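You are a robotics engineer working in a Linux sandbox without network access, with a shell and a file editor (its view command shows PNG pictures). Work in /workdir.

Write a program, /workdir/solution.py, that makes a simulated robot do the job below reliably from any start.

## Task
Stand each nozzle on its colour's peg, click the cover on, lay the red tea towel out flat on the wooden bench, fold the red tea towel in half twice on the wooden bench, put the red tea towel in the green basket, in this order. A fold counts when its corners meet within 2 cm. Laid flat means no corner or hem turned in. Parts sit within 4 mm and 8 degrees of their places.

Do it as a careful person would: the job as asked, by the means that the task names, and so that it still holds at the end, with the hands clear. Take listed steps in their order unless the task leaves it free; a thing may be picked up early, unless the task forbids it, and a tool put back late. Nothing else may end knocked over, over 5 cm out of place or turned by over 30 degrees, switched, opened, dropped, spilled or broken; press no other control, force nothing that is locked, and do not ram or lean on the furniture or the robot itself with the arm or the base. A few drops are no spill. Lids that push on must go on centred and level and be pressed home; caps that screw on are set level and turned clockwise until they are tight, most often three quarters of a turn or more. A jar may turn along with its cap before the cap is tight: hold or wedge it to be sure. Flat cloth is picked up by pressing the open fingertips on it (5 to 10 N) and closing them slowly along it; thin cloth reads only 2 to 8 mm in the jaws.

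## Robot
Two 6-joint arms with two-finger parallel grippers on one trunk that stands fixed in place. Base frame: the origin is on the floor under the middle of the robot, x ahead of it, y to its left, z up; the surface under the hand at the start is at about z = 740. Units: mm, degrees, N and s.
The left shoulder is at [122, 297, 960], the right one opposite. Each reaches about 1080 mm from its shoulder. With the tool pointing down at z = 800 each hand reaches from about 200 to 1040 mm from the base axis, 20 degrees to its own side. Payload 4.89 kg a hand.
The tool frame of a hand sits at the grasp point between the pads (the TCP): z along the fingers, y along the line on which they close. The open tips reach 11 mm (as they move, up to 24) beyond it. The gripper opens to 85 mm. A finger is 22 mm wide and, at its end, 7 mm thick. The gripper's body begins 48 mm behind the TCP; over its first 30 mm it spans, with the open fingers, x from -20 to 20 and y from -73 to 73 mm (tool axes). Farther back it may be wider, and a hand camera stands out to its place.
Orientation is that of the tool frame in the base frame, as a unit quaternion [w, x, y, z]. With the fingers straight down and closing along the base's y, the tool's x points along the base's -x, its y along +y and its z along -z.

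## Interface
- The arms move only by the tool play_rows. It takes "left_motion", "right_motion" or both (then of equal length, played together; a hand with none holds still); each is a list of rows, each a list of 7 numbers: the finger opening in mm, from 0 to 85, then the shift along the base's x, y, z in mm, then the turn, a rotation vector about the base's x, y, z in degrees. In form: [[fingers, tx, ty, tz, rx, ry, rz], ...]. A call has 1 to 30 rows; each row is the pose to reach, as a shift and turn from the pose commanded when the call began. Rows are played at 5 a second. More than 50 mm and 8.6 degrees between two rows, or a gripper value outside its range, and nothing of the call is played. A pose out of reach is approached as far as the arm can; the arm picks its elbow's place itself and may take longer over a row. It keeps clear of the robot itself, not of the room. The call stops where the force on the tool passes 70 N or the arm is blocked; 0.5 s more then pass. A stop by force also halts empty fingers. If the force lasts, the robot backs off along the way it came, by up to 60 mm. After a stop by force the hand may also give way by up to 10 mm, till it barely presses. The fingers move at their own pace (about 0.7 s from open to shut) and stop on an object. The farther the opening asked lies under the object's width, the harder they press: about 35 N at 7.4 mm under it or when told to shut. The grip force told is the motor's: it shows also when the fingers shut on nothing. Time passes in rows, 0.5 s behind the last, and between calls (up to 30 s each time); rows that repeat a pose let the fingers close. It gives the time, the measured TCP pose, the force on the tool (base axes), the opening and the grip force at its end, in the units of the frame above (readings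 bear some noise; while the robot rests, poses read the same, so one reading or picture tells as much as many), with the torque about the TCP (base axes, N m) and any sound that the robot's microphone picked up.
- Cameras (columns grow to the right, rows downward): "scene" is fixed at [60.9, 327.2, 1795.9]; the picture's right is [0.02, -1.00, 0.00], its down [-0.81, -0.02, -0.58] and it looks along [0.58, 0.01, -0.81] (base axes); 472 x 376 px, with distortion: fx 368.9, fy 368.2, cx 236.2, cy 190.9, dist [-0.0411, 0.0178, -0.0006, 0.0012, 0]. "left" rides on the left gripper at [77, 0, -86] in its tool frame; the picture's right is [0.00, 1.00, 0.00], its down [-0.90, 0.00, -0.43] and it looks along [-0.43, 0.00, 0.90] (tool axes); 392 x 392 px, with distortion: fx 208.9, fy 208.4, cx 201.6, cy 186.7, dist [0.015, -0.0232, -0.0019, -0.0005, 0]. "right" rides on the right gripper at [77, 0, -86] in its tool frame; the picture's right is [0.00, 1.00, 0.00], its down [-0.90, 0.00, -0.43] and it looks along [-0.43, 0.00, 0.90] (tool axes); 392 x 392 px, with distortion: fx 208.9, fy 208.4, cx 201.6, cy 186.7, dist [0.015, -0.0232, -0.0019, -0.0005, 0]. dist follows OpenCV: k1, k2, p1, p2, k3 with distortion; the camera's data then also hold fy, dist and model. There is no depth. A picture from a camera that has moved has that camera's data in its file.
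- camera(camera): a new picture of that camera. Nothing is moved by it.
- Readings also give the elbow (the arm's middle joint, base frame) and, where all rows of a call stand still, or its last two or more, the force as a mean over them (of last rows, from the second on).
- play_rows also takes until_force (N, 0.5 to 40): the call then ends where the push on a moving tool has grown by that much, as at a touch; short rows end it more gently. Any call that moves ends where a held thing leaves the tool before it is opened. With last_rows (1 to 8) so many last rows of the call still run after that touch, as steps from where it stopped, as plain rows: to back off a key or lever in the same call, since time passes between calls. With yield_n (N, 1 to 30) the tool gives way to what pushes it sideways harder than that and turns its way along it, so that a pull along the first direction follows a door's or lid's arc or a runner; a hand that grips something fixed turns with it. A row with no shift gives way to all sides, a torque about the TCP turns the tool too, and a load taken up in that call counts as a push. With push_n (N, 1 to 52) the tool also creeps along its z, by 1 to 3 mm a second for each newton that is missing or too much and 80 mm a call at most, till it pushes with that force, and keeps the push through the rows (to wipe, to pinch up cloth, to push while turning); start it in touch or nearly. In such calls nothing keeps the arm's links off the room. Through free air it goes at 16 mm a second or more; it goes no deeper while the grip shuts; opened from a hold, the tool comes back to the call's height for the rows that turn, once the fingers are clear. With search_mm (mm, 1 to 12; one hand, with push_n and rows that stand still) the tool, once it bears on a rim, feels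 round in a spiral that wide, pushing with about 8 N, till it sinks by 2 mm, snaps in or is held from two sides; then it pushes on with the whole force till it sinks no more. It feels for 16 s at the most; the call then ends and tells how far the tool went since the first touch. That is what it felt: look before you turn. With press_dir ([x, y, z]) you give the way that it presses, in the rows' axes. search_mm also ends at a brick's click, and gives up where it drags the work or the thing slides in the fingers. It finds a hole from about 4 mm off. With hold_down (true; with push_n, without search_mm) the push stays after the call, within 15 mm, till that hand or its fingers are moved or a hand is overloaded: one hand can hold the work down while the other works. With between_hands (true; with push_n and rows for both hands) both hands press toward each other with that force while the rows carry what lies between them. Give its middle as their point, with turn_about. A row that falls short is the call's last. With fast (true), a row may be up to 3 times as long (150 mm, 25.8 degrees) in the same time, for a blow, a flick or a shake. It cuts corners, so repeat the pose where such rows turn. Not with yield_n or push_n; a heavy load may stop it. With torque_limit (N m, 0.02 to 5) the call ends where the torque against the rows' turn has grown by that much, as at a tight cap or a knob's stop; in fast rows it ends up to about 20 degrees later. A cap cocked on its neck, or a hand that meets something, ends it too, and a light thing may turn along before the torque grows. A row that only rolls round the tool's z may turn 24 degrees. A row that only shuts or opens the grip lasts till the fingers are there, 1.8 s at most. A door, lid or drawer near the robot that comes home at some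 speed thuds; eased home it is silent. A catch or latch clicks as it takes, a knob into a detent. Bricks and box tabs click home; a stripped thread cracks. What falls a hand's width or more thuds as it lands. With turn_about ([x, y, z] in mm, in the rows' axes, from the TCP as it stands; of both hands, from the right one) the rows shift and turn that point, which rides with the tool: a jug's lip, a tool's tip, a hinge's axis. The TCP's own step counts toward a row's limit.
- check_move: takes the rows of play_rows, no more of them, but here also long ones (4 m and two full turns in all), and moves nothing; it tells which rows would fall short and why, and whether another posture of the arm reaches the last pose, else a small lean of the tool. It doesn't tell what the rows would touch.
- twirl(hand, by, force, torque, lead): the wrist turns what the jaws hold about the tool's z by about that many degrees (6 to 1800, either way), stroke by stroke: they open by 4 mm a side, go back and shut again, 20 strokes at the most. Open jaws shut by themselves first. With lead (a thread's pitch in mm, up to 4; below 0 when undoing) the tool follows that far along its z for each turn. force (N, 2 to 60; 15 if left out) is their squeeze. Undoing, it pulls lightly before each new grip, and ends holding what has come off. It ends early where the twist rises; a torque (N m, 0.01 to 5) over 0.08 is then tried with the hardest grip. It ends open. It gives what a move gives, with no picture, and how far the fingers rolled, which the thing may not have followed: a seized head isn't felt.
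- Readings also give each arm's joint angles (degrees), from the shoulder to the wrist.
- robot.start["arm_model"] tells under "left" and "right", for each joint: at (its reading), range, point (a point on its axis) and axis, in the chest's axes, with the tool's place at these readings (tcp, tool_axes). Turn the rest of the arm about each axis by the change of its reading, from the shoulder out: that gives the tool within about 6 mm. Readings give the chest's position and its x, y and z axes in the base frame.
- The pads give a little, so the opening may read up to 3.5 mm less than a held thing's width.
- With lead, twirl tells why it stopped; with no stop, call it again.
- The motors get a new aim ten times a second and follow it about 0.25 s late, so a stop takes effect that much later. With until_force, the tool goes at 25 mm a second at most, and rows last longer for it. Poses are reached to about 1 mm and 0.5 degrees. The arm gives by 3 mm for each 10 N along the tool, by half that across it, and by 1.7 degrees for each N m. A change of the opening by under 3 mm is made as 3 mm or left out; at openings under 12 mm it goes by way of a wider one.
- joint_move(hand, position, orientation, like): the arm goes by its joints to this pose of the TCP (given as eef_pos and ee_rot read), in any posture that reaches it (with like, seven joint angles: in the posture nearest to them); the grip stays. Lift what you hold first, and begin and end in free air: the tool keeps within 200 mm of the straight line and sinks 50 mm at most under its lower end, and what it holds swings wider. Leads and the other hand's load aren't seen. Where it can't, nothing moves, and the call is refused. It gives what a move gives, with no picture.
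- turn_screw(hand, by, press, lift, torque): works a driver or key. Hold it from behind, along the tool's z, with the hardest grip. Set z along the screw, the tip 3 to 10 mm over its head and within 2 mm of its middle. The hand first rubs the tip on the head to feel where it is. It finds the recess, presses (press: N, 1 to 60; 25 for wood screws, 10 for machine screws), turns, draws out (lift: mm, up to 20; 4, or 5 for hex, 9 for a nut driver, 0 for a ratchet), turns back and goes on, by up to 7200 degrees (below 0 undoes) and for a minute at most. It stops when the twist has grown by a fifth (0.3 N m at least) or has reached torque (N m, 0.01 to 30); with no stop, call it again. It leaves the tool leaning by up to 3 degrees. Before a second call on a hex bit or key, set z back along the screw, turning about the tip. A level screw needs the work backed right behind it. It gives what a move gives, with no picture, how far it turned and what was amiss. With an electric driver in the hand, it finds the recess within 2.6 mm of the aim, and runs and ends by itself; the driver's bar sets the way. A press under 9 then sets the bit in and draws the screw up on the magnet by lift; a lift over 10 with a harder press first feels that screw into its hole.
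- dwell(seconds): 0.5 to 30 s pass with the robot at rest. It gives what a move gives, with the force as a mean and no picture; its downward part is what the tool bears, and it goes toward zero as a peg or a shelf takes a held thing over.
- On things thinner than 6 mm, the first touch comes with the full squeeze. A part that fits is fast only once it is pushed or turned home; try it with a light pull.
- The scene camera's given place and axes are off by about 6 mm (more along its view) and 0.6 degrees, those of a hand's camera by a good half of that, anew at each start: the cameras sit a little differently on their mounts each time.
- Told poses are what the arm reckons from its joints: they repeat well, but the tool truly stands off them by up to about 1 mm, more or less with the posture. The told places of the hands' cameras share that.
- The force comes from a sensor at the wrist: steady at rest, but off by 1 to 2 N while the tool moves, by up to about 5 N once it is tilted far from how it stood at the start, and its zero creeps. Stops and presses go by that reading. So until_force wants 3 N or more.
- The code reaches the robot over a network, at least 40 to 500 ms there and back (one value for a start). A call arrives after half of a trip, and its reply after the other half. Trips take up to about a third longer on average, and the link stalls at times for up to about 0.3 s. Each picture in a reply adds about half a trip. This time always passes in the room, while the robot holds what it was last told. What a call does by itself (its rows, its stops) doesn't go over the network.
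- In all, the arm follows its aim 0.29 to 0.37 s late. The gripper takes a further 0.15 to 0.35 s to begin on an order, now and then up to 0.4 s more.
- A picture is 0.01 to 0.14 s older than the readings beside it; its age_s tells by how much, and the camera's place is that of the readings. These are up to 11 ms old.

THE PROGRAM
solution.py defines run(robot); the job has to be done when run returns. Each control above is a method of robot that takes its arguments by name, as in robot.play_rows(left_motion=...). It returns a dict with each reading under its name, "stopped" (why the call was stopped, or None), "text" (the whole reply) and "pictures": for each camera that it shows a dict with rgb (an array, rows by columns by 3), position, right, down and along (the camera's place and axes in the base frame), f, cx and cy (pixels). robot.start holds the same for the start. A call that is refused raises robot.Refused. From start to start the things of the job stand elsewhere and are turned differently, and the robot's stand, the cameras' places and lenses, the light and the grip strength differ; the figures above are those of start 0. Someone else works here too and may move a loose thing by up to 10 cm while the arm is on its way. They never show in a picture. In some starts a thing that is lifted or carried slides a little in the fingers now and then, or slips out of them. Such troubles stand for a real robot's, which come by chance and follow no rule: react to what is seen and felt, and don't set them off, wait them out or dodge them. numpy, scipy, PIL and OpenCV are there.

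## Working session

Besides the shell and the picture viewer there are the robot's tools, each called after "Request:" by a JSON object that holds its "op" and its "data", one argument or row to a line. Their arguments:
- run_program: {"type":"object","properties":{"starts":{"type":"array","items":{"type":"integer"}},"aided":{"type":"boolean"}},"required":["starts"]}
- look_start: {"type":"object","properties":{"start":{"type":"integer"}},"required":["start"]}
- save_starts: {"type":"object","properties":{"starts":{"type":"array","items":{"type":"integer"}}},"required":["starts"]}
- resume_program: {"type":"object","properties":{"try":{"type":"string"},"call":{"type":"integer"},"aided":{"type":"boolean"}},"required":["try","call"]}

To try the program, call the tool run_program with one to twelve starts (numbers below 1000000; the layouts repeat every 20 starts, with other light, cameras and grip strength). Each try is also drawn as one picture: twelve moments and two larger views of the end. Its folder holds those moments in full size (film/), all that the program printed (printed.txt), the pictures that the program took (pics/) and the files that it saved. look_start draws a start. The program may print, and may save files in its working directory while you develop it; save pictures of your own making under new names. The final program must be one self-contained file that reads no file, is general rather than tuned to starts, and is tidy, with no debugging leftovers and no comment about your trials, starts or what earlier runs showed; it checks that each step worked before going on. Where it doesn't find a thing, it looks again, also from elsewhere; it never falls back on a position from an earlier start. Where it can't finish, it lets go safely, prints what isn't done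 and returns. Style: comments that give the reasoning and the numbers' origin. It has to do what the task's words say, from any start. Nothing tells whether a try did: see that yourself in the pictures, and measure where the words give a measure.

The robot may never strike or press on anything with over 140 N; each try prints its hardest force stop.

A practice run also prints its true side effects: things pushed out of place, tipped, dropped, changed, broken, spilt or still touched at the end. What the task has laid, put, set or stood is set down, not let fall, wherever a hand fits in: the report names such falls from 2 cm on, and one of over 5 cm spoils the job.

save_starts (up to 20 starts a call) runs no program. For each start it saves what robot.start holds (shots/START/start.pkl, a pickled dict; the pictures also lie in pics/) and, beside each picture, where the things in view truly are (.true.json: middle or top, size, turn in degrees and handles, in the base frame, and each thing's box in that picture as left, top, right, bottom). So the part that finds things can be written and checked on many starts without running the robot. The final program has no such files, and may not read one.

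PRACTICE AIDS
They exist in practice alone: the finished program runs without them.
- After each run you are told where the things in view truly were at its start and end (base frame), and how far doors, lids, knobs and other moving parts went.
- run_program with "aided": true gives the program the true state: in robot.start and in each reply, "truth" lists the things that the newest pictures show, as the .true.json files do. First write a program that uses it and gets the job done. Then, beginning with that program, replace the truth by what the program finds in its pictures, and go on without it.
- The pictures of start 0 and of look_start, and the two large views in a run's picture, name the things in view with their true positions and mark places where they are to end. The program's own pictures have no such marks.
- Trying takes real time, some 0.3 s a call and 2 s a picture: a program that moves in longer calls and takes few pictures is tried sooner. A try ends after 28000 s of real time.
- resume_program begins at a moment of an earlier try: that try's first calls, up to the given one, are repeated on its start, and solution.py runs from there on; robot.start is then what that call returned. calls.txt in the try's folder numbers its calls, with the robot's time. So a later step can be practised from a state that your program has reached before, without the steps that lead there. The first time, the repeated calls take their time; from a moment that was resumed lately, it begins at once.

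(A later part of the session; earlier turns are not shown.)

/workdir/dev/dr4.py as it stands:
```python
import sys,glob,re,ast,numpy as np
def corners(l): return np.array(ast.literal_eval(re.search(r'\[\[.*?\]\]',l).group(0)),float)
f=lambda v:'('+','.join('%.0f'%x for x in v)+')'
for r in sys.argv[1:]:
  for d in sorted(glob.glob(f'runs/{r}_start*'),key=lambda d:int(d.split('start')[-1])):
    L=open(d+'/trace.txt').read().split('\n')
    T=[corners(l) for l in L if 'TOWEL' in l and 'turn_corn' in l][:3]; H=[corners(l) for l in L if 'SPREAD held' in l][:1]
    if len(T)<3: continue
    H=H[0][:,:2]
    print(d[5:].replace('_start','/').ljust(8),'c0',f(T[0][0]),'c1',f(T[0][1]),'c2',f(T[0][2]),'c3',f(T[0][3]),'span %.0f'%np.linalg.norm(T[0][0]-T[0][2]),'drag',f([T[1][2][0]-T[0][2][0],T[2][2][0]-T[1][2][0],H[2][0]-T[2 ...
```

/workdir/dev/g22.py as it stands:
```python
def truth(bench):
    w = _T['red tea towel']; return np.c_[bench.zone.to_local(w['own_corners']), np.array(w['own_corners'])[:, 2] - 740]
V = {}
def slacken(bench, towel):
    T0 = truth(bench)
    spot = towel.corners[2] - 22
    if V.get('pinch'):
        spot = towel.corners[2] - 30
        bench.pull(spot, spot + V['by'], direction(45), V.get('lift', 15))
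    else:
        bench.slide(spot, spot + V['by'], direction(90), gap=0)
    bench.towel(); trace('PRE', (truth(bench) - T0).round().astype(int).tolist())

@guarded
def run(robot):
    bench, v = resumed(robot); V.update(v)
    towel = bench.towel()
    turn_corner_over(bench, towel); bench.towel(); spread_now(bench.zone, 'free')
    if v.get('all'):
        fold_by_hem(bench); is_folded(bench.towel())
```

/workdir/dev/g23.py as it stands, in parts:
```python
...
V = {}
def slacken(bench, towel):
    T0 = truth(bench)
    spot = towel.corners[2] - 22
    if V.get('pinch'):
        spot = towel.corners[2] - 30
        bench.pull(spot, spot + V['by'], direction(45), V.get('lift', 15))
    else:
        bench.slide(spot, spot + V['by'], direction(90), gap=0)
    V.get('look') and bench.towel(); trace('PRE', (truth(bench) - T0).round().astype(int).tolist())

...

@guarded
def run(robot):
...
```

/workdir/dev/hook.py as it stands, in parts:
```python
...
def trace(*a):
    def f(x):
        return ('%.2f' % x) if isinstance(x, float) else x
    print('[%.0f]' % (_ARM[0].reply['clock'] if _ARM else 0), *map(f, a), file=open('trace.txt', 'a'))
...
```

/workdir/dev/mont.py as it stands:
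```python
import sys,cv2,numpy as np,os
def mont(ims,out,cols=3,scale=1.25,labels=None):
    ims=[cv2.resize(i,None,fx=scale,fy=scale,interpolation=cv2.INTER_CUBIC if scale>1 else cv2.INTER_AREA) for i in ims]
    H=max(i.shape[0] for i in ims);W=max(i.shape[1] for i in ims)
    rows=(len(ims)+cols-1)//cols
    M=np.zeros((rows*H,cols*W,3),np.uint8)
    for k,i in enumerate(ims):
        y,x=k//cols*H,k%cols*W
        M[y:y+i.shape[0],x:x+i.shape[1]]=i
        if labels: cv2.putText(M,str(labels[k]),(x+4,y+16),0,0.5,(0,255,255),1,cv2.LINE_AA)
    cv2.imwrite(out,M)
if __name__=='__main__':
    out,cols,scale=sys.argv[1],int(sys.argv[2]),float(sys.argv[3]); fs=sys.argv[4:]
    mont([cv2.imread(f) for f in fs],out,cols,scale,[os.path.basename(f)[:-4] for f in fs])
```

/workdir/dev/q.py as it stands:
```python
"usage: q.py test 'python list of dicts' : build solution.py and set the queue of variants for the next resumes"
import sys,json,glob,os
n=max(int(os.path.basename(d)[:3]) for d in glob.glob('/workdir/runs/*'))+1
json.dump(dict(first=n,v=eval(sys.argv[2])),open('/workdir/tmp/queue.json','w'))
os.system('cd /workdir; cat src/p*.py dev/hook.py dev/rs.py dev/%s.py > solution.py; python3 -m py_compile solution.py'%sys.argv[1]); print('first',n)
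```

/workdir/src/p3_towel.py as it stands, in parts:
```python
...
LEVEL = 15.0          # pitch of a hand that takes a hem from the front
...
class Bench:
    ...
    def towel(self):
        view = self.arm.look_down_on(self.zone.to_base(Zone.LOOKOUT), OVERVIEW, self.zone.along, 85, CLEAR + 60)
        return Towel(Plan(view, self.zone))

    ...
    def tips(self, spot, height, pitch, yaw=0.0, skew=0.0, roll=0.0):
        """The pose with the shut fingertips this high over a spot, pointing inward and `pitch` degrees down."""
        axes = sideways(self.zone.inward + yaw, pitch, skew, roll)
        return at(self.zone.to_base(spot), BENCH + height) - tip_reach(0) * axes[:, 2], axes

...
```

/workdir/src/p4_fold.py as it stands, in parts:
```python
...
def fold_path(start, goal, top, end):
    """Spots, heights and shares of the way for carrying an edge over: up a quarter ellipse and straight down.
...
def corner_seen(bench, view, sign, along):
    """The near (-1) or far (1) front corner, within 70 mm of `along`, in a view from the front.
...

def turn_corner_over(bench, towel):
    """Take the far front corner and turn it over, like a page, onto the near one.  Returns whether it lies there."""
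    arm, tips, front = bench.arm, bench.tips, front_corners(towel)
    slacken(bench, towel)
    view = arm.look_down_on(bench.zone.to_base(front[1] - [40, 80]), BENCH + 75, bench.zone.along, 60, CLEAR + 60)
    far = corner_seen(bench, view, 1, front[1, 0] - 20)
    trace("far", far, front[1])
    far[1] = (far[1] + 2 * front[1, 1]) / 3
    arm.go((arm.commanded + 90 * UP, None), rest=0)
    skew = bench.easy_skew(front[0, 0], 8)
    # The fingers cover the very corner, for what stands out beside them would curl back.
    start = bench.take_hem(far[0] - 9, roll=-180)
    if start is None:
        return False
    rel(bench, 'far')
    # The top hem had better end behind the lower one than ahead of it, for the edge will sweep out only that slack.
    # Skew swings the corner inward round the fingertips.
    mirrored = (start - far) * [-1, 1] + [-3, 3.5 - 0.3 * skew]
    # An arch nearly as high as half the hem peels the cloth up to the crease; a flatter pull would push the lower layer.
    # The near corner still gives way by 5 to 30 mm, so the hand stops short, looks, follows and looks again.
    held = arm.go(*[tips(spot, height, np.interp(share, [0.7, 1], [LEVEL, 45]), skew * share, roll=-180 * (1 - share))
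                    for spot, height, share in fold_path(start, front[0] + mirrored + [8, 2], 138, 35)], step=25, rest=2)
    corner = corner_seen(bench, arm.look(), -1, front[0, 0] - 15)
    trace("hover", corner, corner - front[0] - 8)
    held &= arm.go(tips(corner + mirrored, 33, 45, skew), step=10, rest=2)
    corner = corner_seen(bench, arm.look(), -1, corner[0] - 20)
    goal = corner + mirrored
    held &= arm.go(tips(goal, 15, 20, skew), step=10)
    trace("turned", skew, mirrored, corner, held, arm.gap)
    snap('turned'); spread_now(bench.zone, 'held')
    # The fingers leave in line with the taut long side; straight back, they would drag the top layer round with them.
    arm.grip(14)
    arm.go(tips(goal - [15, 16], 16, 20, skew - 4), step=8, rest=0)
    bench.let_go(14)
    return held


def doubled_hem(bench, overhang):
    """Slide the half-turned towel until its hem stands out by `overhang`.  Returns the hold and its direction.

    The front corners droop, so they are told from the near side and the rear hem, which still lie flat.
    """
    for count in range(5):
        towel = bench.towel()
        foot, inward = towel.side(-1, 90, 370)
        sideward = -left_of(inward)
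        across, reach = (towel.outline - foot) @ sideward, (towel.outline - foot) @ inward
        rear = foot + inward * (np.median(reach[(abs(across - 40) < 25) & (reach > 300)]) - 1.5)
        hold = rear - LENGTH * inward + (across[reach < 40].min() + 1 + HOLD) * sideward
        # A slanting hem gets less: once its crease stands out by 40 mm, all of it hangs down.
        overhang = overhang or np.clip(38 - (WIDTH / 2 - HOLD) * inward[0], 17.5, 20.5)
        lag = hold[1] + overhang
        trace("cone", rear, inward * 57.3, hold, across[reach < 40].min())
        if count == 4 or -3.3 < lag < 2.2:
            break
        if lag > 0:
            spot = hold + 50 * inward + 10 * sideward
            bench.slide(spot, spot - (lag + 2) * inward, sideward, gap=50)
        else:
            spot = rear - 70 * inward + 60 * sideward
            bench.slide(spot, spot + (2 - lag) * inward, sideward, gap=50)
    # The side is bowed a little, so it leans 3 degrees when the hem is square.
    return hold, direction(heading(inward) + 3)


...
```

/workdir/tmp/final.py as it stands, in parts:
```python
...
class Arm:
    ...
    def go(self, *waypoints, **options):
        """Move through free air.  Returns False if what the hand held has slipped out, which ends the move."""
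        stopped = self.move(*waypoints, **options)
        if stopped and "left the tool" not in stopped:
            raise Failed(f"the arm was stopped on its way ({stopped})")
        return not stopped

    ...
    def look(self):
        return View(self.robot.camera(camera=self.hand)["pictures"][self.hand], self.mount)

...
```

```bash
cd /workdir; python3 dev/dr4.py 144; for s in 89 96 98; do echo == $s; cat runs/144_start$s/printed.txt | tail -2; sed -n '/ far /,$p' runs/144_start$s/trace.txt | grep -v -e BASKET -e slide | cut -c1-135 | head -34; done
```

```text
144/78   c0 (119,316) c1 (-99,420) c2 (-145,-9) c3 (147,-15) span 419 drag (-13,-4,-2) c0 (31,-52) c1 (5,-11)
144/89   c0 (95,322) c1 (-99,422) c2 (-148,-5) c3 (144,-17) span 407 drag (-7,-4,-1) c0 (18,-19) c1 (8,-10)
144/90   c0 (118,314) c1 (-108,425) c2 (-150,-5) c3 (139,-10) span 417 drag (-11,-10,-5) c0 (27,-48) c1 (10,-8)
144/91   c0 (106,321) c1 (-111,422) c2 (-148,-7) c3 (143,-10) span 415 drag (-10,-3,0) c0 (36,-50) c1 (3,-7)
144/93   c0 (113,323) c1 (-100,420) c2 (-145,-9) c3 (148,-10) span 420 drag (-10,-3,-1) c0 (33,-49) c1 (1,-7)
144/94   c0 (112,311) c1 (-104,422) c2 (-150,-6) c3 (141,-14) span 411 drag (-13,-4,-1) c0 (28,-50) c1 (6,-12)
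144/96   c0 (97,325) c1 (-102,422) c2 (-148,-6) c3 (144,-14) span 412 drag (-6,-4,0) c0 (6,-7) c1 (3,-9)
144/97   c0 (104,312) c1 (-104,422) c2 (-151,-6) c3 (141,-13) span 408 drag (-9,-7,-1) c0 (39,-49) c1 (5,-8)
144/98   c0 (124,309) c1 (-124,422) c2 (-147,-12) c3 (144,-14) span 420 drag (-18,-18,-13) c0 (-26,-43) c1 (5,-25)
144/99   c0 (97,327) c1 (-102,422) c2 (-147,-7) c3 (142,-15) span 414 drag (-8,-4,-1) c0 (49,-65) c1 (6,-10)
144/101  c0 (118,310) c1 (-105,420) c2 (-151,-7) c3 (139,-17) span 416 drag (-11,-3,-1) c0 (24,-41) c1 (4,-8)
144/111  c0 (88,328) c1 (-115,422) c2 (-154,-8) c3 (137,-15) span 414 drag (-8,-13,-3) c0 (47,-72) c1 (8,-12)
== 89
[179] far [139.5 -20. ] [145.  -16.9]
[194] hem 130.50 1.80 [-4.  -0.3 -1. ]
[194] REL far [[-35, 326, 7], [-229, 425, 1], [-278, -2, 3], [15, -16, 5]]
[202] TOWEL 12 turn_corn [[135, 309], [-93, 413], [-155, -11], [-152, 2]] [29, 1, -10, 46] 0.60 46 seen 0.027 71 67 [[-160, -14], [-95,
[202] hover [-157.  -15.] [-17.  -14.6]
[204] TOWEL 13 turn_corn [[115, 308], [-92, 412], [-159, -10], [-170, -7]] [3, 1, -10, 44] 0.58 44 seen 0.020 74 57 [[-166, -16], [-110
[206] turned 8 [ 6. 17.] [-162.5  -17. ] True 1.80
[206] SPREAD held 434 434 [[113, 303, 3], [-91, 412, 1], [-160, -11, -10], [-175, -13, 20]] 0.57 37
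[219] TOWEL 15 doubled_h [[112, 302], [-91, 412], [-160, -11], [-169, -9]] [3, 1, -10, 23] 0.58 35 seen 0.577 437 253 [[-173, -18], [-2
[219] cone [-108.8  407. ] [ 7.6 56.8] [-123.3  -25.9] -6.88
[229] TOWEL 16 doubled_h [[111, 303], [-91, 415], [-160, -12], [-169, -6]] [3, 1, -6, 24] 0.57 35 seen 0.577 439 252 [[-173, -16], [-28
[229] cone [-107.7  409.9] [ 7.7 56.8] [-123.3  -22.9] -7.58
[242] hem -121.42 2.40 [-2.9 -1.8 -2.6]
[242] snapped 0.00
[242] REL held [[232, 305, -4], [31, 418, -7], [-40, -8, 1], [-51, -1, 11]]
[242] hem skew 4.68 4.68 20.01
[249] REL hang [[-18, 37, -421], [-25, 40, -421], [-38, -3, 11], [-50, 11, 8]]
[262] REL drawn [[-106, -395, -10], [-64, -412, -10], [-38, 5, 13], [-44, 24, 10]]
[266] TOWEL 17 fold_by_h [[-157, 22], [-115, 5], [-113, 224], [-122, 237]] [2, 2, 187, 188] 0.32 194 seen 0.312 265 168 [[-154, 23], [8
[266] free end [-155.8    0. ] [ 7.7 56.8] 157.28 11.22
[270] goal [-97.1  11.4]
[270] REL down [[-60, 9, -15], [-18, -8, -15], [-39, -7, 0], [-53, -2, 6]]
[280] TOWEL 18 fold_twic [[-157, 22], [-114, 3], [-134, 5], [-148, 2]] [2, 1, 1, 8] 0.28 28 seen 0.274 231 164 [[-148, 1], [6, -10], [2
[280] pack 231.15 164.15
[280] SPREAD folded 46 46 [[-157, 22, 2], [-114, 3, 1], [-134, 5, 1], [-148, 2, 8]] 0.28 28
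[282] fetch 0.00 0
[284] TOWEL 19 open_end_ [[-157, 22], [-114, 3], [-134, 5], [-148, 2]] [2, 1, 1, 8] 0.28 28 seen 0.274 231 163 [[-147, 0], [5, -10], [1
[301] TOWEL 20 open_end_ [[-47, 6], [-2, -5], [-21, -7], [-34, -11]] [1, 0, 0, 7] 0.28 24 seen 0.273 226 165 [[-34, -13], [118, 0], [10
[301] open end [-14.8 -13. ] [-0.5 57.3] 222.72
[314] TOWEL 21 open_end_ [[-48, -2], [-2, -12], [-20, -14], [-34, -20]] [1, -2, -3, 3] 0.28 24 seen 0.274 228 168 [[-34, -18], [122, -8
[314] open end [-15.  -20.7] [ 0.  57.3] 222.72
[330] hem -15.01 3.10 [-0.5 -1.4  5.2]
[330] REL held [[-31, 5, -1], [15, -7, -1], [-5, -5, 1], [-19, -14, 4]]
[339] carry 30.00 0.02 True
== 96
[185] far [140. -21.] [142.9 -16.9]
[199] hem 131.00 1.80 [-1.6 -0.1  1.5]
[199] REL far [[-34, 328, 2], [-233, 425, 1], [-279, -3, 3], [13, -12, 5]]
[207] TOWEL 11 turn_corn [[123, 330], [-100, 415], [-154, -11], [-148, 4]] [12, 1, -8, 45] 0.60 47 seen 0.028 71 68 [[-159, -15], [-93,
[207] hover [-154.5  -16. ] [-16.2 -14.6]
[209] TOWEL 12 turn_corn [[108, 323], [-100, 414], [-158, -11], [-164, -4]] [2, 1, -8, 43] 0.56 45 seen 0.022 74 60 [[-164, -16], [-106
[212] turned 8 [ 6.  17.3] [-161.  -17.] True 1.80
[212] SPREAD held 429 429 [[103, 318, 2], [-99, 413, 1], [-158, -11, -8], [-172, -9, 20]] 0.56 38
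[225] TOWEL 14 doubled_h [[105, 317], [-99, 413], [-158, -11], [-167, -6]] [2, 1, -8, 18] 0.56 36 seen 0.562 429 250 [[-171, -12], [-27
[225] cone [-114.   406.8] [ 6.7 56.9] [-121.9  -26.3] -7.12
[235] TOWEL 15 doubled_h [[110, 315], [-98, 416], [-160, -11], [-166, -2]] [3, 1, -4, 20] 0.56 36 seen 0.565 433 252 [[-171, -11], [-25
[235] cone [-113.6  410.7] [ 6.7 56.9] [-121.7  -22.3] -7.26
[248] hem -120.24 2.40 [-2.  -0.1  2. ]
[248] snapped 0.00
[248] REL held [[230, 318, -4], [22, 419, -7], [-39, -6, -6], [-48, 3, 6]]
[248] hem skew 3.73 3.73 19.60
[256] REL hang [[-16, 27, -426], [-29, 30, -423], [-41, -5, 5], [-47, 7, 5]]
[268] REL drawn [[-99, -397, -11], [-65, -414, -13], [-40, 7, 5], [-39, 24, 3]]
[273] TOWEL 16 fold_by_h [[-150, 20], [-116, 4], [-115, 222], [-118, 240]] [3, 1, 181, 179] 0.32 191 seen 0.303 265 170 [[-150, 18], [6
[273] free end [-151.9    0. ] [ 7.6 56.8] 153.99 10.50
[278] goal [-95.   10.7]
[278] REL down [[-55, 9, -15], [-21, -7, -16], [-37, -3, -11], [-45, -4, -4]]
[288] TOWEL 17 fold_twic [[-152, 21], [-116, 4], [-134, 8], [-141, 5]] [1, 1, 2, 11] 0.27 26 seen 0.269 229 160 [[-143, 3], [6, -9], [2
[288] pack 228.84 160.00
[288] SPREAD folded 40 40 [[-152, 21, 1], [-116, 4, 1], [-134, 8, 2], [-141, 5, 11]] 0.27 26
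[290] fetch 44.90 -34.90
[301] fetch 5.51 0
[303] TOWEL 18 open_end_ [[-152, 21], [-116, 4], [-134, 8], [-141, 5]] [1, 1, 2, 11] 0.27 26 seen 0.270 229 161 [[-143, 3], [6, -9], [2
[303] open end [-123.2   -0.9] [ 7.5 56.8] 220.18
[317] TOWEL 19 open_end_ [[-148, -9], [-109, -21], [-127, -21], [-134, -25]] [1, -2, 0, 9] 0.28 23 seen 0.268 227 161 [[-136, -27], [13
[317] open end [-118.6  -27.2] [ 1.6 57.3] 220.18
[334] hem -118.61 3.80 [-1.  -1.4  5.7]
[334] REL held [[-30, -3, 0], [9, -14, 4], [-8, -13, 4], [-18, -19, 7]]
[343] carry 30.00 1.58 True
== 98
[190] far [142. -17.] [144. -17.]
[203] hem 133.00 1.80 [-2.3 -1.2  4.2]
[203] REL far [[-9, 311, 6], [-257, 424, 1], [-280, -9, 6], [13, -12, 4]]
[210] TOWEL 13 turn_corn [[119, 295], [-119, 413], [-165, -17], [-148, 0]] [5, 1, -10, 44] 0.61 46 seen 0.037 79 77 [[-170, -19], [-96,
[210] hover [-166.  -17.] [-27.4 -14.3]
[212] TOWEL 14 turn_corn [[105, 280], [-118, 403], [-183, -18], [-175, -7]] [5, 1, -17, 42] 0.58 43 seen 0.032 82 75 [[-191, -23], [-12
[214] turned 8 [ 6.  16.1] [-186.  -20.] True 1.80
[214] SPREAD held 419 420 [[98, 266, 5], [-119, 397, 1], [-196, -15, -26], [-196, -14, 20]] 0.57 36
[226] TOWEL 16 doubled_h [[98, 266], [-119, 397], [-196, -13], [-197, -11]] [5, 1, -26, 8] 0.57 32 seen 0.555 415 239 [[-196, -11], [-4
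[226] cone [-123.  393.] [10.2 56.4] [-151.   -39.9] -0.36
[236] TOWEL 17 doubled_h [[98, 264], [-115, 416], [-197, -12], [-193, 10]] [5, 1, -2, 14] 0.59 33 seen 0.582 432 241 [[-196, -7], [-65,
[236] cone [-119.4  412.4] [10.4 56.3] [-149.3  -20.4] -0.61
[247] hem -146.67 2.40 [-2.8 -1.1  3.1]
[247] snapped 0.00
[247] REL held [[245, 268, -4], [32, 420, -8], [-47, 0, 16], [-42, 22, 17]]
[247] hem skew 7.49 7.49 16.95
[254] REL hang [[83, -9, -479], [-17, 10, -426], [-48, 8, 0], [-62, -70, -179]]
[266] REL drawn [[160, -458, -26], [-112, -406, -11], [-44, 20, 2], [-123, -148, -11]]
[270] TOWEL 18 fold_by_h [[109, -38], [-165, 17], [-125, 230], [-164, 285]] [-13, 1, 181, 7] 0.46 188 seen 0.434 316 265 [[-164, 18], [
[270] free end [-169.6    0. ] [ 9.8 56.4] 228.29 18.02
[274] goal [-74.9   6.8]
[274] REL down [[183, -45, -30], [-91, 10, -16], [-42, -16, -7], [-100, 172, -7]]
[284] TOWEL 19 fold_twic [[108, -38], [-165, 17], [-118, -9], [-175, 179]] [-13, 1, 5, 10] 0.41 33 seen 0.398 302 228 [[101, -37], [45,
[284] pack 302.43 228.13
[284] SPREAD folded 356 357 [[108, -38, -13], [-165, 17, 1], [-118, -9, 5], [-175, 179, 10]] 0.41 33
[285] fetch 15.57 0
[287] TOWEL 20 open_end_ [[108, -38], [-165, 17], [-118, -9], [-175, 179]] [-13, 1, 5, 10] 0.41 33 seen 0.398 302 228 [[101, -37], [45,
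[287] open end [-136.8    6.4] [ 8.3 56.7] 208.67
[299] TOWEL 21 open_end_ [[110, -33], [-162, -12], [-110, -33], [-184, 147]] [-32, -3, -14, 10] 0.40 33 seen 0.372 288 219 [[97, -28], 
[299] open end [-117.3  -19. ] [-7.2 56.9] 208.67
[309] hem -117.26 2.40 [-2.5 -0.2  6.1]
[309] REL held [[228, -28, -34], [-44, -8, -2], [9, -32, 6], [-67, 152, 8]]
[319] carry 22.00 -7.18 True
[329] REL down [[27, 178, -4], [-38, -19, 9], [19, -17, 21], [23, 144, -24]]
```

```bash
cd /workdir && cat > dev/tab5.py <<'EOF'
import sys,glob,re,ast,numpy as np
def corners(l): return np.array(ast.literal_eval(re.search(r'\[\[.*?\]\]',l).group(0)),float)
f=lambda v:('('+','.join('%.0f'%x for x in v)+')').ljust(13)
for r in sys.argv[1:]:
  for d in sorted(glob.glob(f'runs/{r}_start*'),key=lambda d:int(d.split('start')[-1])):
    L=open(d+'/trace.txt').read().split('\n')
    g=lambda k:[corners(l) for l in L if k in l]
    try:
        H=g('SPREAD held')[0]; D=[l for l in L if 'TOWEL' in l and 'doubled_h' in l]; F=corners(D[0]); R=g('REL held')[0]; G=g('REL hang')[0]; W=g('REL drawn')[0]
        seen=np.array(re.search(r'turned \S+ \[.*?\] \[(.*?)\]',[l for l in L if '] turned' in l][0]).group(1).split(),float)
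        T=[corners(l) for l in L if 'TOWEL' in l and 'turn_corn' in l]
        fo=[l.split('folded')[1].split()[:2] for l in L if 'SPREAD folded' in l][0]
        print(d[5:].replace('_start','/').ljust(8),'seen',f(seen-T[2][2])[:8],'held',f((H[3]-H[2])[:2])[:9],'free',f(F[3]-F[2])[:9],'c0',f(F[0])[:10],'| grip c2',f(R[2]),'c3',f(R[3]),'| hang c0',f(G[0][:2])[:10],'c1',f(G[1][:2])[:10],'| drawn d',f((W[0]-W[1])[:2])[:10],*fo)
    except Exception as e: print(d,'-',e)
EOF
python3 dev/tab5.py 144 116; n=$(grep -m1 'doubled_h' runs/144_start89/trace.txt | awk '{print $3}'); python3 dev/mont.py /tmp/m.jpg 4 0.5 runs/144_start89/v1[3467].jpg runs/144_start96/v1[2356].jpg runs/144_start98/v1[4578].jpg
```

```text
144/78   seen (0,-3)   held (-7,2)    free (2,-2)    c0 (150,264)  | grip c2 (-51,-9,-6)   c3 (-53,-3,10)   | hang c0 (-33,0)    c1 (-42,2)    | drawn d (-2,-4)    11 12
144/89   seen (-4,-7)  held (-15,-2)  free (-9,2)    c0 (112,302)  | grip c2 (-40,-8,1)    c3 (-51,-1,11)   | hang c0 (-18,37)   c1 (-25,40)   | drawn d (-42,17)   46 46
144/90   seen (4,-3)   held (0,7)     free (6,5)     c0 (145,267)  | grip c2 (-52,-7,-6)   c3 (-49,1,6)     | hang c0 (-31,5)    c1 (-44,-7)   | drawn d (5,-4)     11 16
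144/91   seen (-2,-8)  held (-11,3)   free (-2,0)    c0 (142,271)  | grip c2 (-43,-4,-4)   c3 (-49,2,9)     | hang c0 (-13,16)   c1 (-44,23)   | drawn d (7,-5)     11 15
144/93   seen (-2,-4)  held (-10,4)   free (-3,2)    c0 (146,274)  | grip c2 (-45,-9,0)    c3 (-51,-4,9)    | hang c0 (-25,3)    c1 (-54,5)    | drawn d (1,-5)     12 13
144/94   seen (-2,-2)  held (-13,4)   free (-6,2)    c0 (140,261)  | grip c2 (-43,-7,-3)   c3 (-49,0,6)     | hang c0 (-19,18)   c1 (-62,6)    | drawn d (3,-5)     11 12
144/96   seen (-3,-6)  held (-14,2)   free (-9,5)    c0 (105,317)  | grip c2 (-39,-6,-6)   c3 (-48,3,6)     | hang c0 (-16,27)   c1 (-29,30)   | drawn d (-34,17)   40 40
144/97   seen (2,-3)   held (-6,1)    free (1,-2)    c0 (143,264)  | grip c2 (-48,-8,-9)   c3 (-51,-5,4)    | hang c0 (-52,3)    c1 (-35,10)   | drawn d (-3,0)     8 13
144/98   seen (-3,-2)  held (0,1)     free (-1,2)    c0 (98,266)   | grip c2 (-47,0,16)    c3 (-42,22,17)   | hang c0 (83,-9)    c1 (-17,10)   | drawn d (272,-52)  356 357
144/99   seen (-3,0)   held (-13,6)   free (-6,-2)   c0 (146,262)  | grip c2 (-41,-7,-1)   c3 (-48,-2,12)   | hang c0 (-39,14)   c1 (-20,12)   | drawn d (-2,-4)    12 16
144/101  seen (1,0)    held (-7,4)    free (0,2)     c0 (142,269)  | grip c2 (-48,-11,-4)  c3 (-52,-5,13)   | hang c0 (-29,1)    c1 (-50,4)    | drawn d (3,-8)     14 14
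144/111  seen (-0,-6)  held (-9,-1)   free (3,-7)    c0 (135,256)  | grip c2 (-48,-4,-6)   c3 (-52,-2,10)   | hang c0 (-47,-15)  c1 (-28,-11)  | drawn d (-1,-1)    5 14
116/89   seen (0,-3)   held (1,2)     free (6,2)     c0 (145,237)  | grip c2 (-49,-7,-8)   c3 (-49,-1,6)    | hang c0 (-46,8)    c1 (-49,6)    | drawn d (9,-6)     14 14
116/90   seen (4,-1)   held (-6,7)    free (1,7)     c0 (162,265)  | grip c2 (-51,-5,-4)   c3 (-52,4,9)     | hang c0 (-29,8)    c1 (-50,13)   | drawn d (0,-4)     12 12
116/91   seen (1,-10)  held (-4,0)    free (2,-2)    c0 (138,241)  | grip c2 (-35,-6,-16)  c3 (-44,-1,10)   | hang c0 (-58,-19)  c1 (-43,-13)  | drawn d (-82,9)    108 108
116/92   seen (1,-1)   held (-12,6)   free (-3,7)    c0 (151,255)  | grip c2 (-45,-7,-7)   c3 (-51,2,8)     | hang c0 (-46,36)   c1 (-42,32)   | drawn d (-1,-6)    12 14
116/93   seen (4,-2)   held (-2,5)    free (3,4)     c0 (138,242)  | grip c2 (-48,-4,-8)   c3 (-48,1,10)    | hang c0 (-45,4)    c1 (-50,3)    | drawn d (2,-6)     11 14
116/94   seen (5,-2)   held (-4,3)    free (3,2)     c0 (146,246)  | grip c2 (-52,-5,-4)   c3 (-52,1,7)     | hang c0 (-47,22)   c1 (-53,22)   | drawn d (1,-2)     14 14
116/95   seen (2,-2)   held (-8,5)    free (-3,3)    c0 (147,255)  | grip c2 (-48,-5,-7)   c3 (-55,4,8)     | hang c0 (-30,6)    c1 (-46,12)   | drawn d (2,-6)     11 15
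116/96   seen (0,-5)   held (-7,2)    free (-3,0)    c0 (133,240)  | grip c2 (-26,-7,-14)  c3 (-44,-1,11)   | hang c0 (-60,10)   c1 (-28,13)   | drawn d (3,-7)     18 26
116/97   seen (4,-1)   held (-5,6)    free (3,5)     c0 (158,260)  | grip c2 (-49,-9,0)    c3 (-48,-1,13)   | hang c0 (-29,27)   c1 (-48,26)   | drawn d (4,-3)     7 18
116/98   seen (1,-4)   held (0,3)     free (7,1)     c0 (131,231)  | grip c2 (-52,-1,-4)   c3 (-49,4,6)     | hang c0 (-35,10)   c1 (-50,10)   | drawn d (2,-2)     9 13
116/99   seen (1,0)    held (-10,7)   free (-8,8)    c0 (155,261)  | grip c2 (-40,-6,0)    c3 (-49,3,5)     | hang c0 (-43,11)   c1 (-48,8)    | drawn d (0,-5)     15 15
116/101  seen (4,-2)   held (-2,1)    free (1,3)     c0 (148,261)  | grip c2 (-49,-6,-3)   c3 (-49,-2,8)    | hang c0 (-36,16)   c1 (-39,18)   | drawn d (0,-3)     6 15
```

View /tmp/m.jpg

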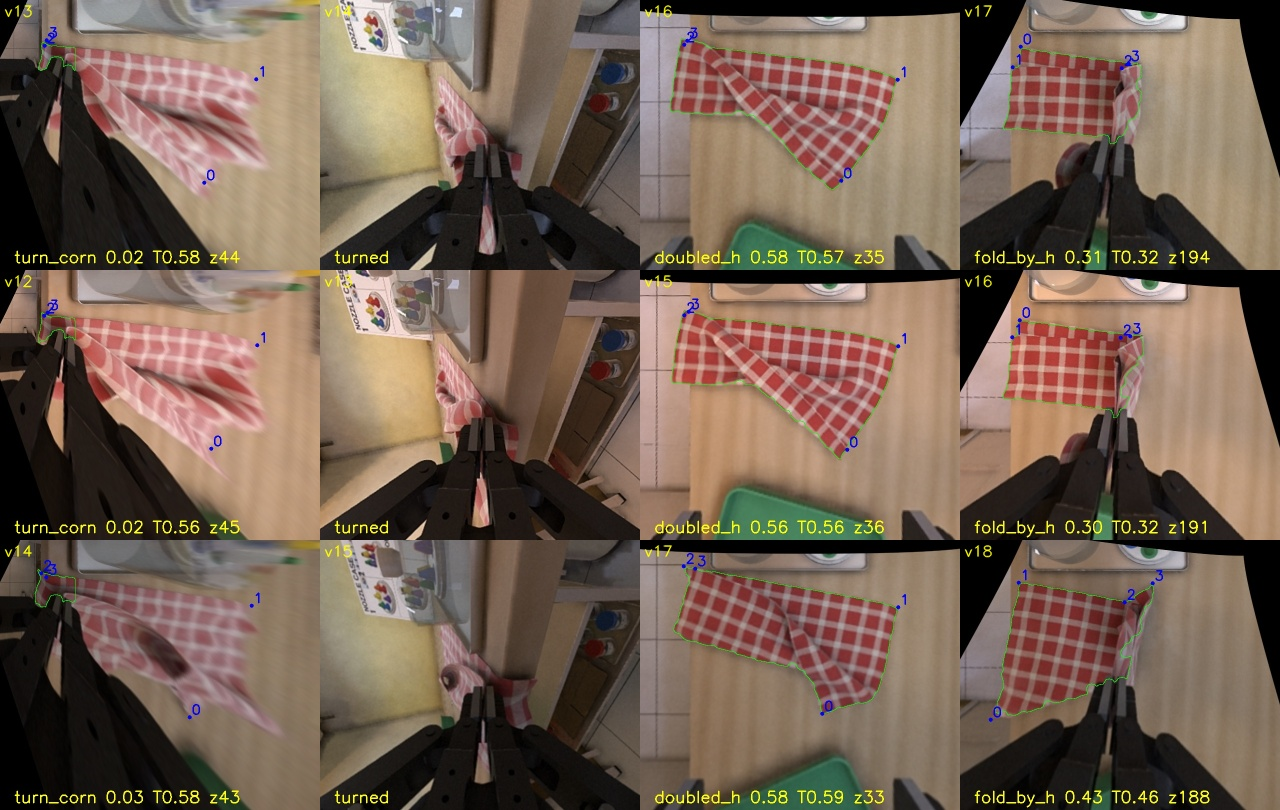

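```bash
cd /workdir && cat > dev/fit5.py <<'EOF'
import sys,glob,re,ast,numpy as np
def corners(l): return np.array(ast.literal_eval(re.search(r'\[\[.*?\]\]',l).group(0)),float)
vec=lambda l,i:np.array(re.findall(r'\[([^\[\]]*)\]',l)[i].split(),float)
X=[]
for r in sys.argv[1:]:
  for d in sorted(glob.glob(f'runs/{r}_start*')):
    L=open(d+'/trace.txt').read().split('\n')
    g=lambda k:[corners(l) for l in L if k in l]
    try:
        h=[l for l in L if '] hover' in l][0]; t=[l for l in L if '] turned' in l][0]
        H=g('SPREAD held')[0]; R=g('REL held')[0]; F=corners([l for l in L if 'TOWEL' in l and 'doubled_h' in l][0]); W=g('REL drawn')[0]
        X.append([int(r),int(d.split('start')[-1]),vec(h,2)[0],vec(t,2)[0]-vec(h,1)[0],vec(t,2)[1],vec(t,1)[0],(H[3]-H[2])[0],(F[3]-F[2])[0],(R[3]-R[2])[0],(R[3]-R[2])[1],R[2][2],(W[0]-W[1])[0]])
    except Exception as e: pass
X=np.array(X); np.set_printoptions(precision=1,suppress=True,linewidth=150)
print('run start hoverdrag chasedrag seenb mirr held free grip gripb c2z drawn')
print(X[np.argsort(X[:,3])].round().astype(int))
EOF
python3 dev/fit5.py 115 116 144; grep -n -m3 -e 'front' runs/144_start98/trace.txt | cut -c1-80; grep -e '\] front' -e slide runs/144_start98/trace.txt | awk -F'[][]' '$2<192' | tail -3 | cut -c1-80;  awk '{print}' runs/144_start98/calls.txt | sed -n '78,100p' | cut -c1-60
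```

```text
run start hoverdrag chasedrag seenb mirr held free grip gripb c2z drawn
[[115  87 -41 -22 -13   6   1  -1  -2   7  -8   5]
 [116  98 -41 -22 -16   6   0   7   3   5  -4   2]
 [115  83 -39 -21 -17   6  -2  -1  -2   7  -8   3]
 [144  98 -27 -20 -20   6   0  -1   5  22  16 272]
 [115  77 -41 -18  -1   6   0   6   4   4  -6   0]
 [116  89 -28 -18 -14   6   1   6   0   6  -8   9]
 [115  88 -36 -18 -15   6  -5   1  -1   3  -5   4]
 [116  96 -29 -16 -14   6  -7  -3 -18   6 -14   3]
 [144 111 -18 -14 -18   6  -9   3  -4   2  -6  -1]
 [115  72 -20 -13  -8   6  -5   4   2   7  -4  -3]
 [116  91 -40 -11 -18   6  -4   2  -9   5 -16 -82]
 [115  79 -26 -10  -4   6  -6  -4  -6   6  -1   1]
 [144  90 -17 -10 -13   6   0   6   3   8  -6   5]
 [115  82 -45  -9  -4   6   4   7   4   1  -7   2]
 [116  93 -38  -8 -12   6  -2   3   0   5  -8   2]
 [144  96 -16  -6 -17   6 -14  -9  -9   9  -6 -34]
 [115  68 -22  -6  -8   6  -6   2   1   7  -7  -4]
 [144  97 -13  -6 -17   6  -6   1  -3   3  -9  -3]
 [144  89 -17  -6 -17   6 -15  -9 -11   7   1 -42]
 [144  78 -22  -5 -17   6  -7   2  -2   6  -6  -2]
 [115  63 -21  -5 -16   6 -10   3  -1   2  -4   2]
 [144  93 -15  -4 -16   6 -10  -3  -6   5   0   1]
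 [144  94 -23  -4 -16   6 -13  -6  -6   7  -3   3]
 [144 101 -17  -4 -17   6  -7   0  -4   6  -4   3]
 [144  99 -17  -4 -14   6 -13  -6  -7   5  -1  -2]
 [144  91 -20  -4 -18   6 -11  -2  -6   6  -4   7]
 [115  75 -34  -3 -15   6 -10  -1  -7   5   1  -4]
 [116  92 -23  -3 -11   6 -12  -3  -6   9  -7  -1]
 [116  94 -40  -3 -10   6  -4   3   0   6  -4   1]
 [116  95 -30  -2 -11   6  -8  -3  -7   9  -7   2]
 [115  78 -17  -2  -9   6  -8   1  -1   5  -4  -3]
 [116 101 -19  -2  -9   6  -2   1   0   4  -3   0]
 [116  97 -17  -2 -13   6  -5   3   1   8   0   4]
 [115  85 -24  -1  -9   6  -2  -6  -6   9   1   2]
 [116  90 -18  -1  -8   6  -6   1  -1   9  -4   0]
 [116  99 -16   0  -8   6 -10  -8  -9   9   0   0]]
27:[130] front [-144.3   11.   144.4   12. ]
30:[141] front [-147.    17.3  144.4   12. ]
33:[153] front [-146.1  -13.   144.4  -14. ]
[172] slide [-1.  36.7] [-1.  29.6] 0.00 0.00 None [ 1.3 -0.7  4. ] [ 0.2  0.1 -
[176] front [-146.6  -10.7  144.   -17. ]
[185] slide [131.7 393. ] [ 51.7 293. ] 0.00 15.76 None [0.8 0.  5.9] [ 0.4  0.3
78 164.8 s play_rows
79 164.9 s camera
80 169.0 s play_rows
81 171.6 s play_rows
82 172.5 s play_rows
83 176.4 s play_rows
84 176.6 s camera
85 180.7 s play_rows
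86 185.4 s play_rows
87 186.4 s play_rows
88 189.9 s play_rows
89 190.0 s camera
90 191.3 s play_rows
91 191.4 s check_move
92 197.8 s play_rows
93 200.1 s play_rows
94 203.2 s play_rows
95 203.4 s camera
96 210.2 s play_rows
97 210.2 s camera
98 212.2 s play_rows
99 212.3 s camera
100 214.2 s play_rows
```

```bash
cd /workdir && python3 - <<'EOF'
s=open('src/p4_fold.py').read()
old=s[s.index("    mirrored = (start - far)"):s.index("    held &= arm.go(tips(goal, 15, 20, skew), step=10)")]
new='''    mirrored = (start - far) * [-1, 1] + [2.5, 3.5 - 0.3 * skew]
    # An arch nearly as high as half the hem peels the cloth up to the crease; a flatter pull would push the lower layer.
    # It leans inward, or the rear of the crease would come taut and draw the hem out over the edge.
    arch = [tips(spot + [0, 15 * np.sin(np.pi * share)], height, np.interp(share, [0.7, 1], [LEVEL, 45]), skew * share,
                 roll=-180 * (1 - share)) for spot, height, share in fold_path(start, front[0] + mirrored + [3, 2], 138, 35)]
    held = arm.go(*arch, step=25, rest=2)
    # The near corner still gives way, so the hand looks, follows and looks again.  The last step takes a third as much.
    before = corner_seen(bench, arm.look(), -1, front[0, 0] - 15)
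    trace("hover", before, before - front[0] - 8)
    held &= arm.go(tips(before + mirrored - [3, 0], 33, 45, skew), step=10, rest=2)
    corner = corner_seen(bench, arm.look(), -1, before[0] - 20)
    goal = corner + mirrored + [(corner[0] - before[0]) / 3, 0]
'''
s=s[:s.index("    # An arch nearly as high")]+s[s.index("    held &= arm.go(tips(goal, 15, 20, skew), step=10)"):]
s=s.replace("    mirrored = (start - far) * [-1, 1] + [-3, 3.5 - 0.3 * skew]\n",new)
open('src/p4_fold.py','w').write(s)
EOF
cat > dev/mk23.py <<'EOF'
s=open('/workdir/src/p4_fold.py').read()
f=s[s.index('def turn_corner_over'):s.index('def doubled_hem')]
f=f.replace("[3, 2], 138, 35)","[3, 2], V.get('top', 138), 35)").replace("[0, 15 * np.sin","[0, V.get('lean', 15) * np.sin")
t=open('/workdir/dev/g22.py').read()
t=t.replace("@guarded",f+"@guarded").replace("bench.towel(); trace('PRE'","V.get('look') and bench.towel(); trace('PRE'").replace("V['by']","np.array(V.get('by', [-80, -100]))")
open('/workdir/dev/g23.py','w').write(t)
EOF
python3 dev/mk23.py; sed -n '/^def turn_corner_over/,/^def doubled_hem/p' src/p4_fold.py; python3 dev/q.py g23 "[dict(run='144',look=1,lean=20),dict(run='144',top=122,lean=20),dict(run='144',lean=20,by=[-55,-110])]"
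```

```text
def turn_corner_over(bench, towel):
    """Take the far front corner and turn it over, like a page, onto the near one.  Returns whether it lies there."""
    arm, tips, front = bench.arm, bench.tips, front_corners(towel)
    slacken(bench, towel)
    view = arm.look_down_on(bench.zone.to_base(front[1] - [40, 80]), BENCH + 75, bench.zone.along, 60, CLEAR + 60)
    far = corner_seen(bench, view, 1, front[1, 0] - 20)
    trace("far", far, front[1])
    far[1] = (far[1] + 2 * front[1, 1]) / 3
    arm.go((arm.commanded + 90 * UP, None), rest=0)
    skew = bench.easy_skew(front[0, 0], 8)
    # The fingers cover the very corner, for what stands out beside them would curl back.
    start = bench.take_hem(far[0] - 9, roll=-180)
    if start is None:
        return False
    rel(bench, 'far')
    # The top hem had better end behind the lower one than ahead of it, for the edge will sweep out only that slack.
    # Skew swings the corner inward round the fingertips.
    mirrored = (start - far) * [-1, 1] + [2.5, 3.5 - 0.3 * skew]
    # An arch nearly as high as half the hem peels the cloth up to the crease; a flatter pull would push the lower layer.
    # It leans inward, or the rear of the crease would come taut and draw the hem out over the edge.
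    arch = [tips(spot + [0, 15 * np.sin(np.pi * share)], height, np.interp(share, [0.7, 1], [LEVEL, 45]), skew * share,
                 roll=-180 * (1 - share)) for spot, height, share in fold_path(start, front[0] + mirrored + [3, 2], 138, 35)]
    held = arm.go(*arch, step=25, rest=2)
    # The near corner still gives way, so the hand looks, follows and looks again.  The last step takes a third as much.
    before = corner_seen(bench, arm.look(), -1, front[0, 0] - 15)
    trace("hover", before, before - front[0] - 8)
    held &= arm.go(tips(before + mirrored - [3, 0], 33, 45, skew), step=10, rest=2)
    corner = corner_seen(bench, arm.look(), -1, before[0] - 20)
    goal = corner + mirrored + [(corner[0] - before[0]) / 3, 0]
    held &= arm.go(tips(goal, 15, 20, skew), step=10)
    trace("turned", skew, mirrored, corner, held, arm.gap)
    snap('turned'); spread_now(bench.zone, 'held')
    # The fingers leave in line with the taut long side; straight back, they would drag the top layer round with them.
    arm.grip(14)
    arm.go(tips(goal - [15, 16], 16, 20, skew - 4), step=8, rest=0)
    bench.let_go(14)
    return held


def doubled_hem(bench, overhang):
first 145
```

Request:
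{"op": "resume_program", "data": {
  "try": "144_start98",
  "call": 83,
  "aided": true
}}

```text
start 98: the program ran to its end; ended at 232 s after 28 calls; force stops 0; side effects: none; picture: runs/145_start98/film.png
truly, at the start (base frame, mm): red piping nozzle middle [477.0, 197.0, 766.0], turned -135.0 degrees; orange piping nozzle middle [368.0, 222.0, 766.0], turned -135.0 degrees; yellow piping nozzle middle [544.0, 130.0, 766.0], turned -135.0 degrees; green piping nozzle middle [410.0, 264.0, 766.0], turned -135.0 degrees; blue piping nozzle middle [502.0, 88.0, 766.0], turned -135.0 degrees; purple piping nozzle middle [435.0, 155.0, 766.0], turned -135.0 degrees; case cover middle [504.0, 334.0, 784.0], turned -135.0 degrees; red tea towel middle [741.0, 460.0, 759.0], its own corners [[838.0, 461.0, 741.0], [822.0, 387.0, 741.0], [622.0, 502.0, 741.0], [749.0, 606.0, 741.0]], 26% lying open; wooden bench top [890.0, 327.0, 740.0], turned -135.0 degrees; towel basket top [974.0, 676.0, 744.0], turned -159.0 degrees; nozzle tray middle [511.0, 231.0, 746.0], turned -135.0 degrees; nozzle case middle [614.0, 224.0, 765.0], turned -135.0 degrees; nozzle leaflet middle [891.0, -49.0, 873.0], turned -139.0 degrees
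truly, at the end (base frame, mm): red piping nozzle middle [477.0, 197.0, 766.0], turned -135.0 degrees; orange piping nozzle middle [368.0, 222.0, 766.0], turned -135.0 degrees; yellow piping nozzle middle [544.0, 130.0, 766.0], turned -135.0 degrees; green piping nozzle middle [410.0, 264.0, 766.0], turned -135.0 degrees; blue piping nozzle middle [502.0, 88.0, 766.0], turned -135.0 degrees; purple piping nozzle middle [435.0, 155.0, 766.0], turned -135.0 degrees; case cover middle [504.0, 334.0, 784.0], turned -135.0 degrees; red tea towel middle [673.0, 432.0, 744.0], its own corners [[864.0, 472.0, 743.0], [809.0, 236.0, 741.0], [454.0, 474.0, 727.0], [455.0, 471.0, 746.0]], 55% lying open; wooden bench top [890.0, 327.0, 740.0], turned -135.0 degrees; towel basket top [986.0, 686.0, 744.0], turned -160.0 degrees; nozzle case middle [614.0, 224.0, 765.0], turned -135.0 degrees
```

Request:
{"op": "resume_program", "data": {
  "try": "144_start98",
  "call": 83,
  "aided": true
}}

```text
start 98: the program ran to its end; ended at 232 s after 26 calls; force stops 0; side effects: none; picture: runs/146_start98/film.png
truly, at the start (base frame, mm): red piping nozzle middle [477.0, 197.0, 766.0], turned -135.0 degrees; orange piping nozzle middle [368.0, 222.0, 766.0], turned -135.0 degrees; yellow piping nozzle middle [544.0, 130.0, 766.0], turned -135.0 degrees; green piping nozzle middle [410.0, 264.0, 766.0], turned -135.0 degrees; blue piping nozzle middle [502.0, 88.0, 766.0], turned -135.0 degrees; purple piping nozzle middle [435.0, 155.0, 766.0], turned -135.0 degrees; case cover middle [504.0, 334.0, 784.0], turned -135.0 degrees; red tea towel middle [741.0, 460.0, 759.0], its own corners [[838.0, 461.0, 741.0], [822.0, 387.0, 741.0], [622.0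, 502.0, 741.0], [749.0, 606.0, 741.0]], 26% lying open; wooden bench top [890.0, 327.0, 740.0], turned -135.0 degrees; towel basket top [974.0, 676.0, 744.0], turned -159.0 degrees; nozzle tray middle [511.0, 231.0, 746.0], turned -135.0 degrees; nozzle case middle [614.0, 224.0, 765.0], turned -135.0 degrees; nozzle leaflet middle [891.0, -49.0, 873.0], turned -139.0 degrees
truly, at the end (base frame, mm): red piping nozzle middle [477.0, 197.0, 766.0], turned -135.0 degrees; orange piping nozzle middle [368.0, 222.0, 766.0], turned -135.0 degrees; yellow piping nozzle middle [544.0, 130.0, 766.0], turned -135.0 degrees; green piping nozzle middle [410.0, 264.0, 766.0], turned -135.0 degrees; blue piping nozzle middle [502.0, 88.0, 766.0], turned -135.0 degrees; purple piping nozzle middle [435.0, 155.0, 766.0], turned -135.0 degrees; case cover middle [504.0, 334.0, 784.0], turned -135.0 degrees; red tea towel middle [689.0, 441.0, 745.0], its own corners [[892.0, 504.0, 743.0], [819.0, 233.0, 741.0], [471.0, 490.0, 731.0], [476.0, 490.0, 757.0]], 61% lying open; wooden bench top [890.0, 327.0, 740.0], turned -135.0 degrees; towel basket top [986.0, 686.0, 744.0], turned -160.0 degrees; nozzle case middle [614.0, 224.0, 765.0], turned -135.0 degrees
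```

Request:
{"op": "resume_program", "data": {
  "try": "144_start98",
  "call": 83,
  "aided": true
}}

```text
start 98: the program ran to its end; ended at 234 s after 26 calls; force stops 0; side effects: none; picture: runs/147_start98/film.png
truly, at the start (base frame, mm): red piping nozzle middle [477.0, 197.0, 766.0], turned -135.0 degrees; orange piping nozzle middle [368.0, 222.0, 766.0], turned -135.0 degrees; yellow piping nozzle middle [544.0, 130.0, 766.0], turned -135.0 degrees; green piping nozzle middle [410.0, 264.0, 766.0], turned -135.0 degrees; blue piping nozzle middle [502.0, 88.0, 766.0], turned -135.0 degrees; purple piping nozzle middle [435.0, 155.0, 766.0], turned -135.0 degrees; case cover middle [504.0, 334.0, 784.0], turned -135.0 degrees; red tea towel middle [741.0, 460.0, 759.0], its own corners [[838.0, 461.0, 741.0], [822.0, 387.0, 741.0], [622.0, 502.0, 741.0], [749.0, 606.0, 741.0]], 26% lying open; wooden bench top [890.0, 327.0, 740.0], turned -135.0 degrees; towel basket top [974.0, 676.0, 744.0], turned -159.0 degrees; nozzle tray middle [511.0, 231.0, 746.0], turned -135.0 degrees; nozzle case middle [614.0, 224.0, 765.0], turned -135.0 degrees; nozzle leaflet middle [891.0, -49.0, 873.0], turned -139.0 degrees
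truly, at the end (base frame, mm): red piping nozzle middle [477.0, 197.0, 766.0], turned -135.0 degrees; orange piping nozzle middle [368.0, 222.0, 766.0], turned -135.0 degrees; yellow piping nozzle middle [544.0, 130.0, 766.0], turned -135.0 degrees; green piping nozzle middle [410.0, 264.0, 766.0], turned -135.0 degrees; blue piping nozzle middle [502.0, 88.0, 766.0], turned -135.0 degrees; purple piping nozzle middle [435.0, 155.0, 766.0], turned -135.0 degrees; case cover middle [504.0, 334.0, 784.0], turned -135.0 degrees; red tea towel middle [653.0, 438.0, 745.0], its own corners [[846.0, 534.0, 744.0], [804.0, 250.0, 741.0], [433.0, 440.0, 740.0], [439.0, 446.0, 749.0]], 58% lying open; wooden bench top [890.0, 327.0, 740.0], turned -135.0 degrees; towel basket top [986.0, 686.0, 744.0], turned -160.0 degrees; nozzle case middle [614.0, 224.0, 765.0], turned -135.0 degrees
```

```bash
cd /workdir; python3 dev/sh22.py 145 146 147; python3 dev/mont.py /tmp/m.jpg 3 0.6 runs/145_start98/v0[016].jpg runs/145_start98/v03.jpg runs/14[67]_start98/v05.jpg
```

```text
145/98  {look: 1, lean: 20} | pre c0 (113,295) dc1 (11,-3) dc2 (1,-2) dc3 (0,-1) | drag (-25,-18,-12) c0 (86,277) c2 (-202,-17,-11) | held (-2,3,31) free (-2,2,19) []
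146/98  {top: 122, lean: 20} | pre c0 (105,320) dc1 (12,-3) dc2 (1,0) dc3 (0,-1) | drag (-18,-8,-4) c0 (129,274) c2 (-177,-14,-9) | held (-5,5,28) free (4,4,26) []
147/98  {lean: 20, by: [-55, -110]} | pre c0 (131,292) dc1 (14,-2) dc2 (1,0) dc3 (0,0) | drag (-32,-39,-24) c0 (117,220) c2 (-242,-5,1) | held (10,-4,19) free (8,0,9) []
```

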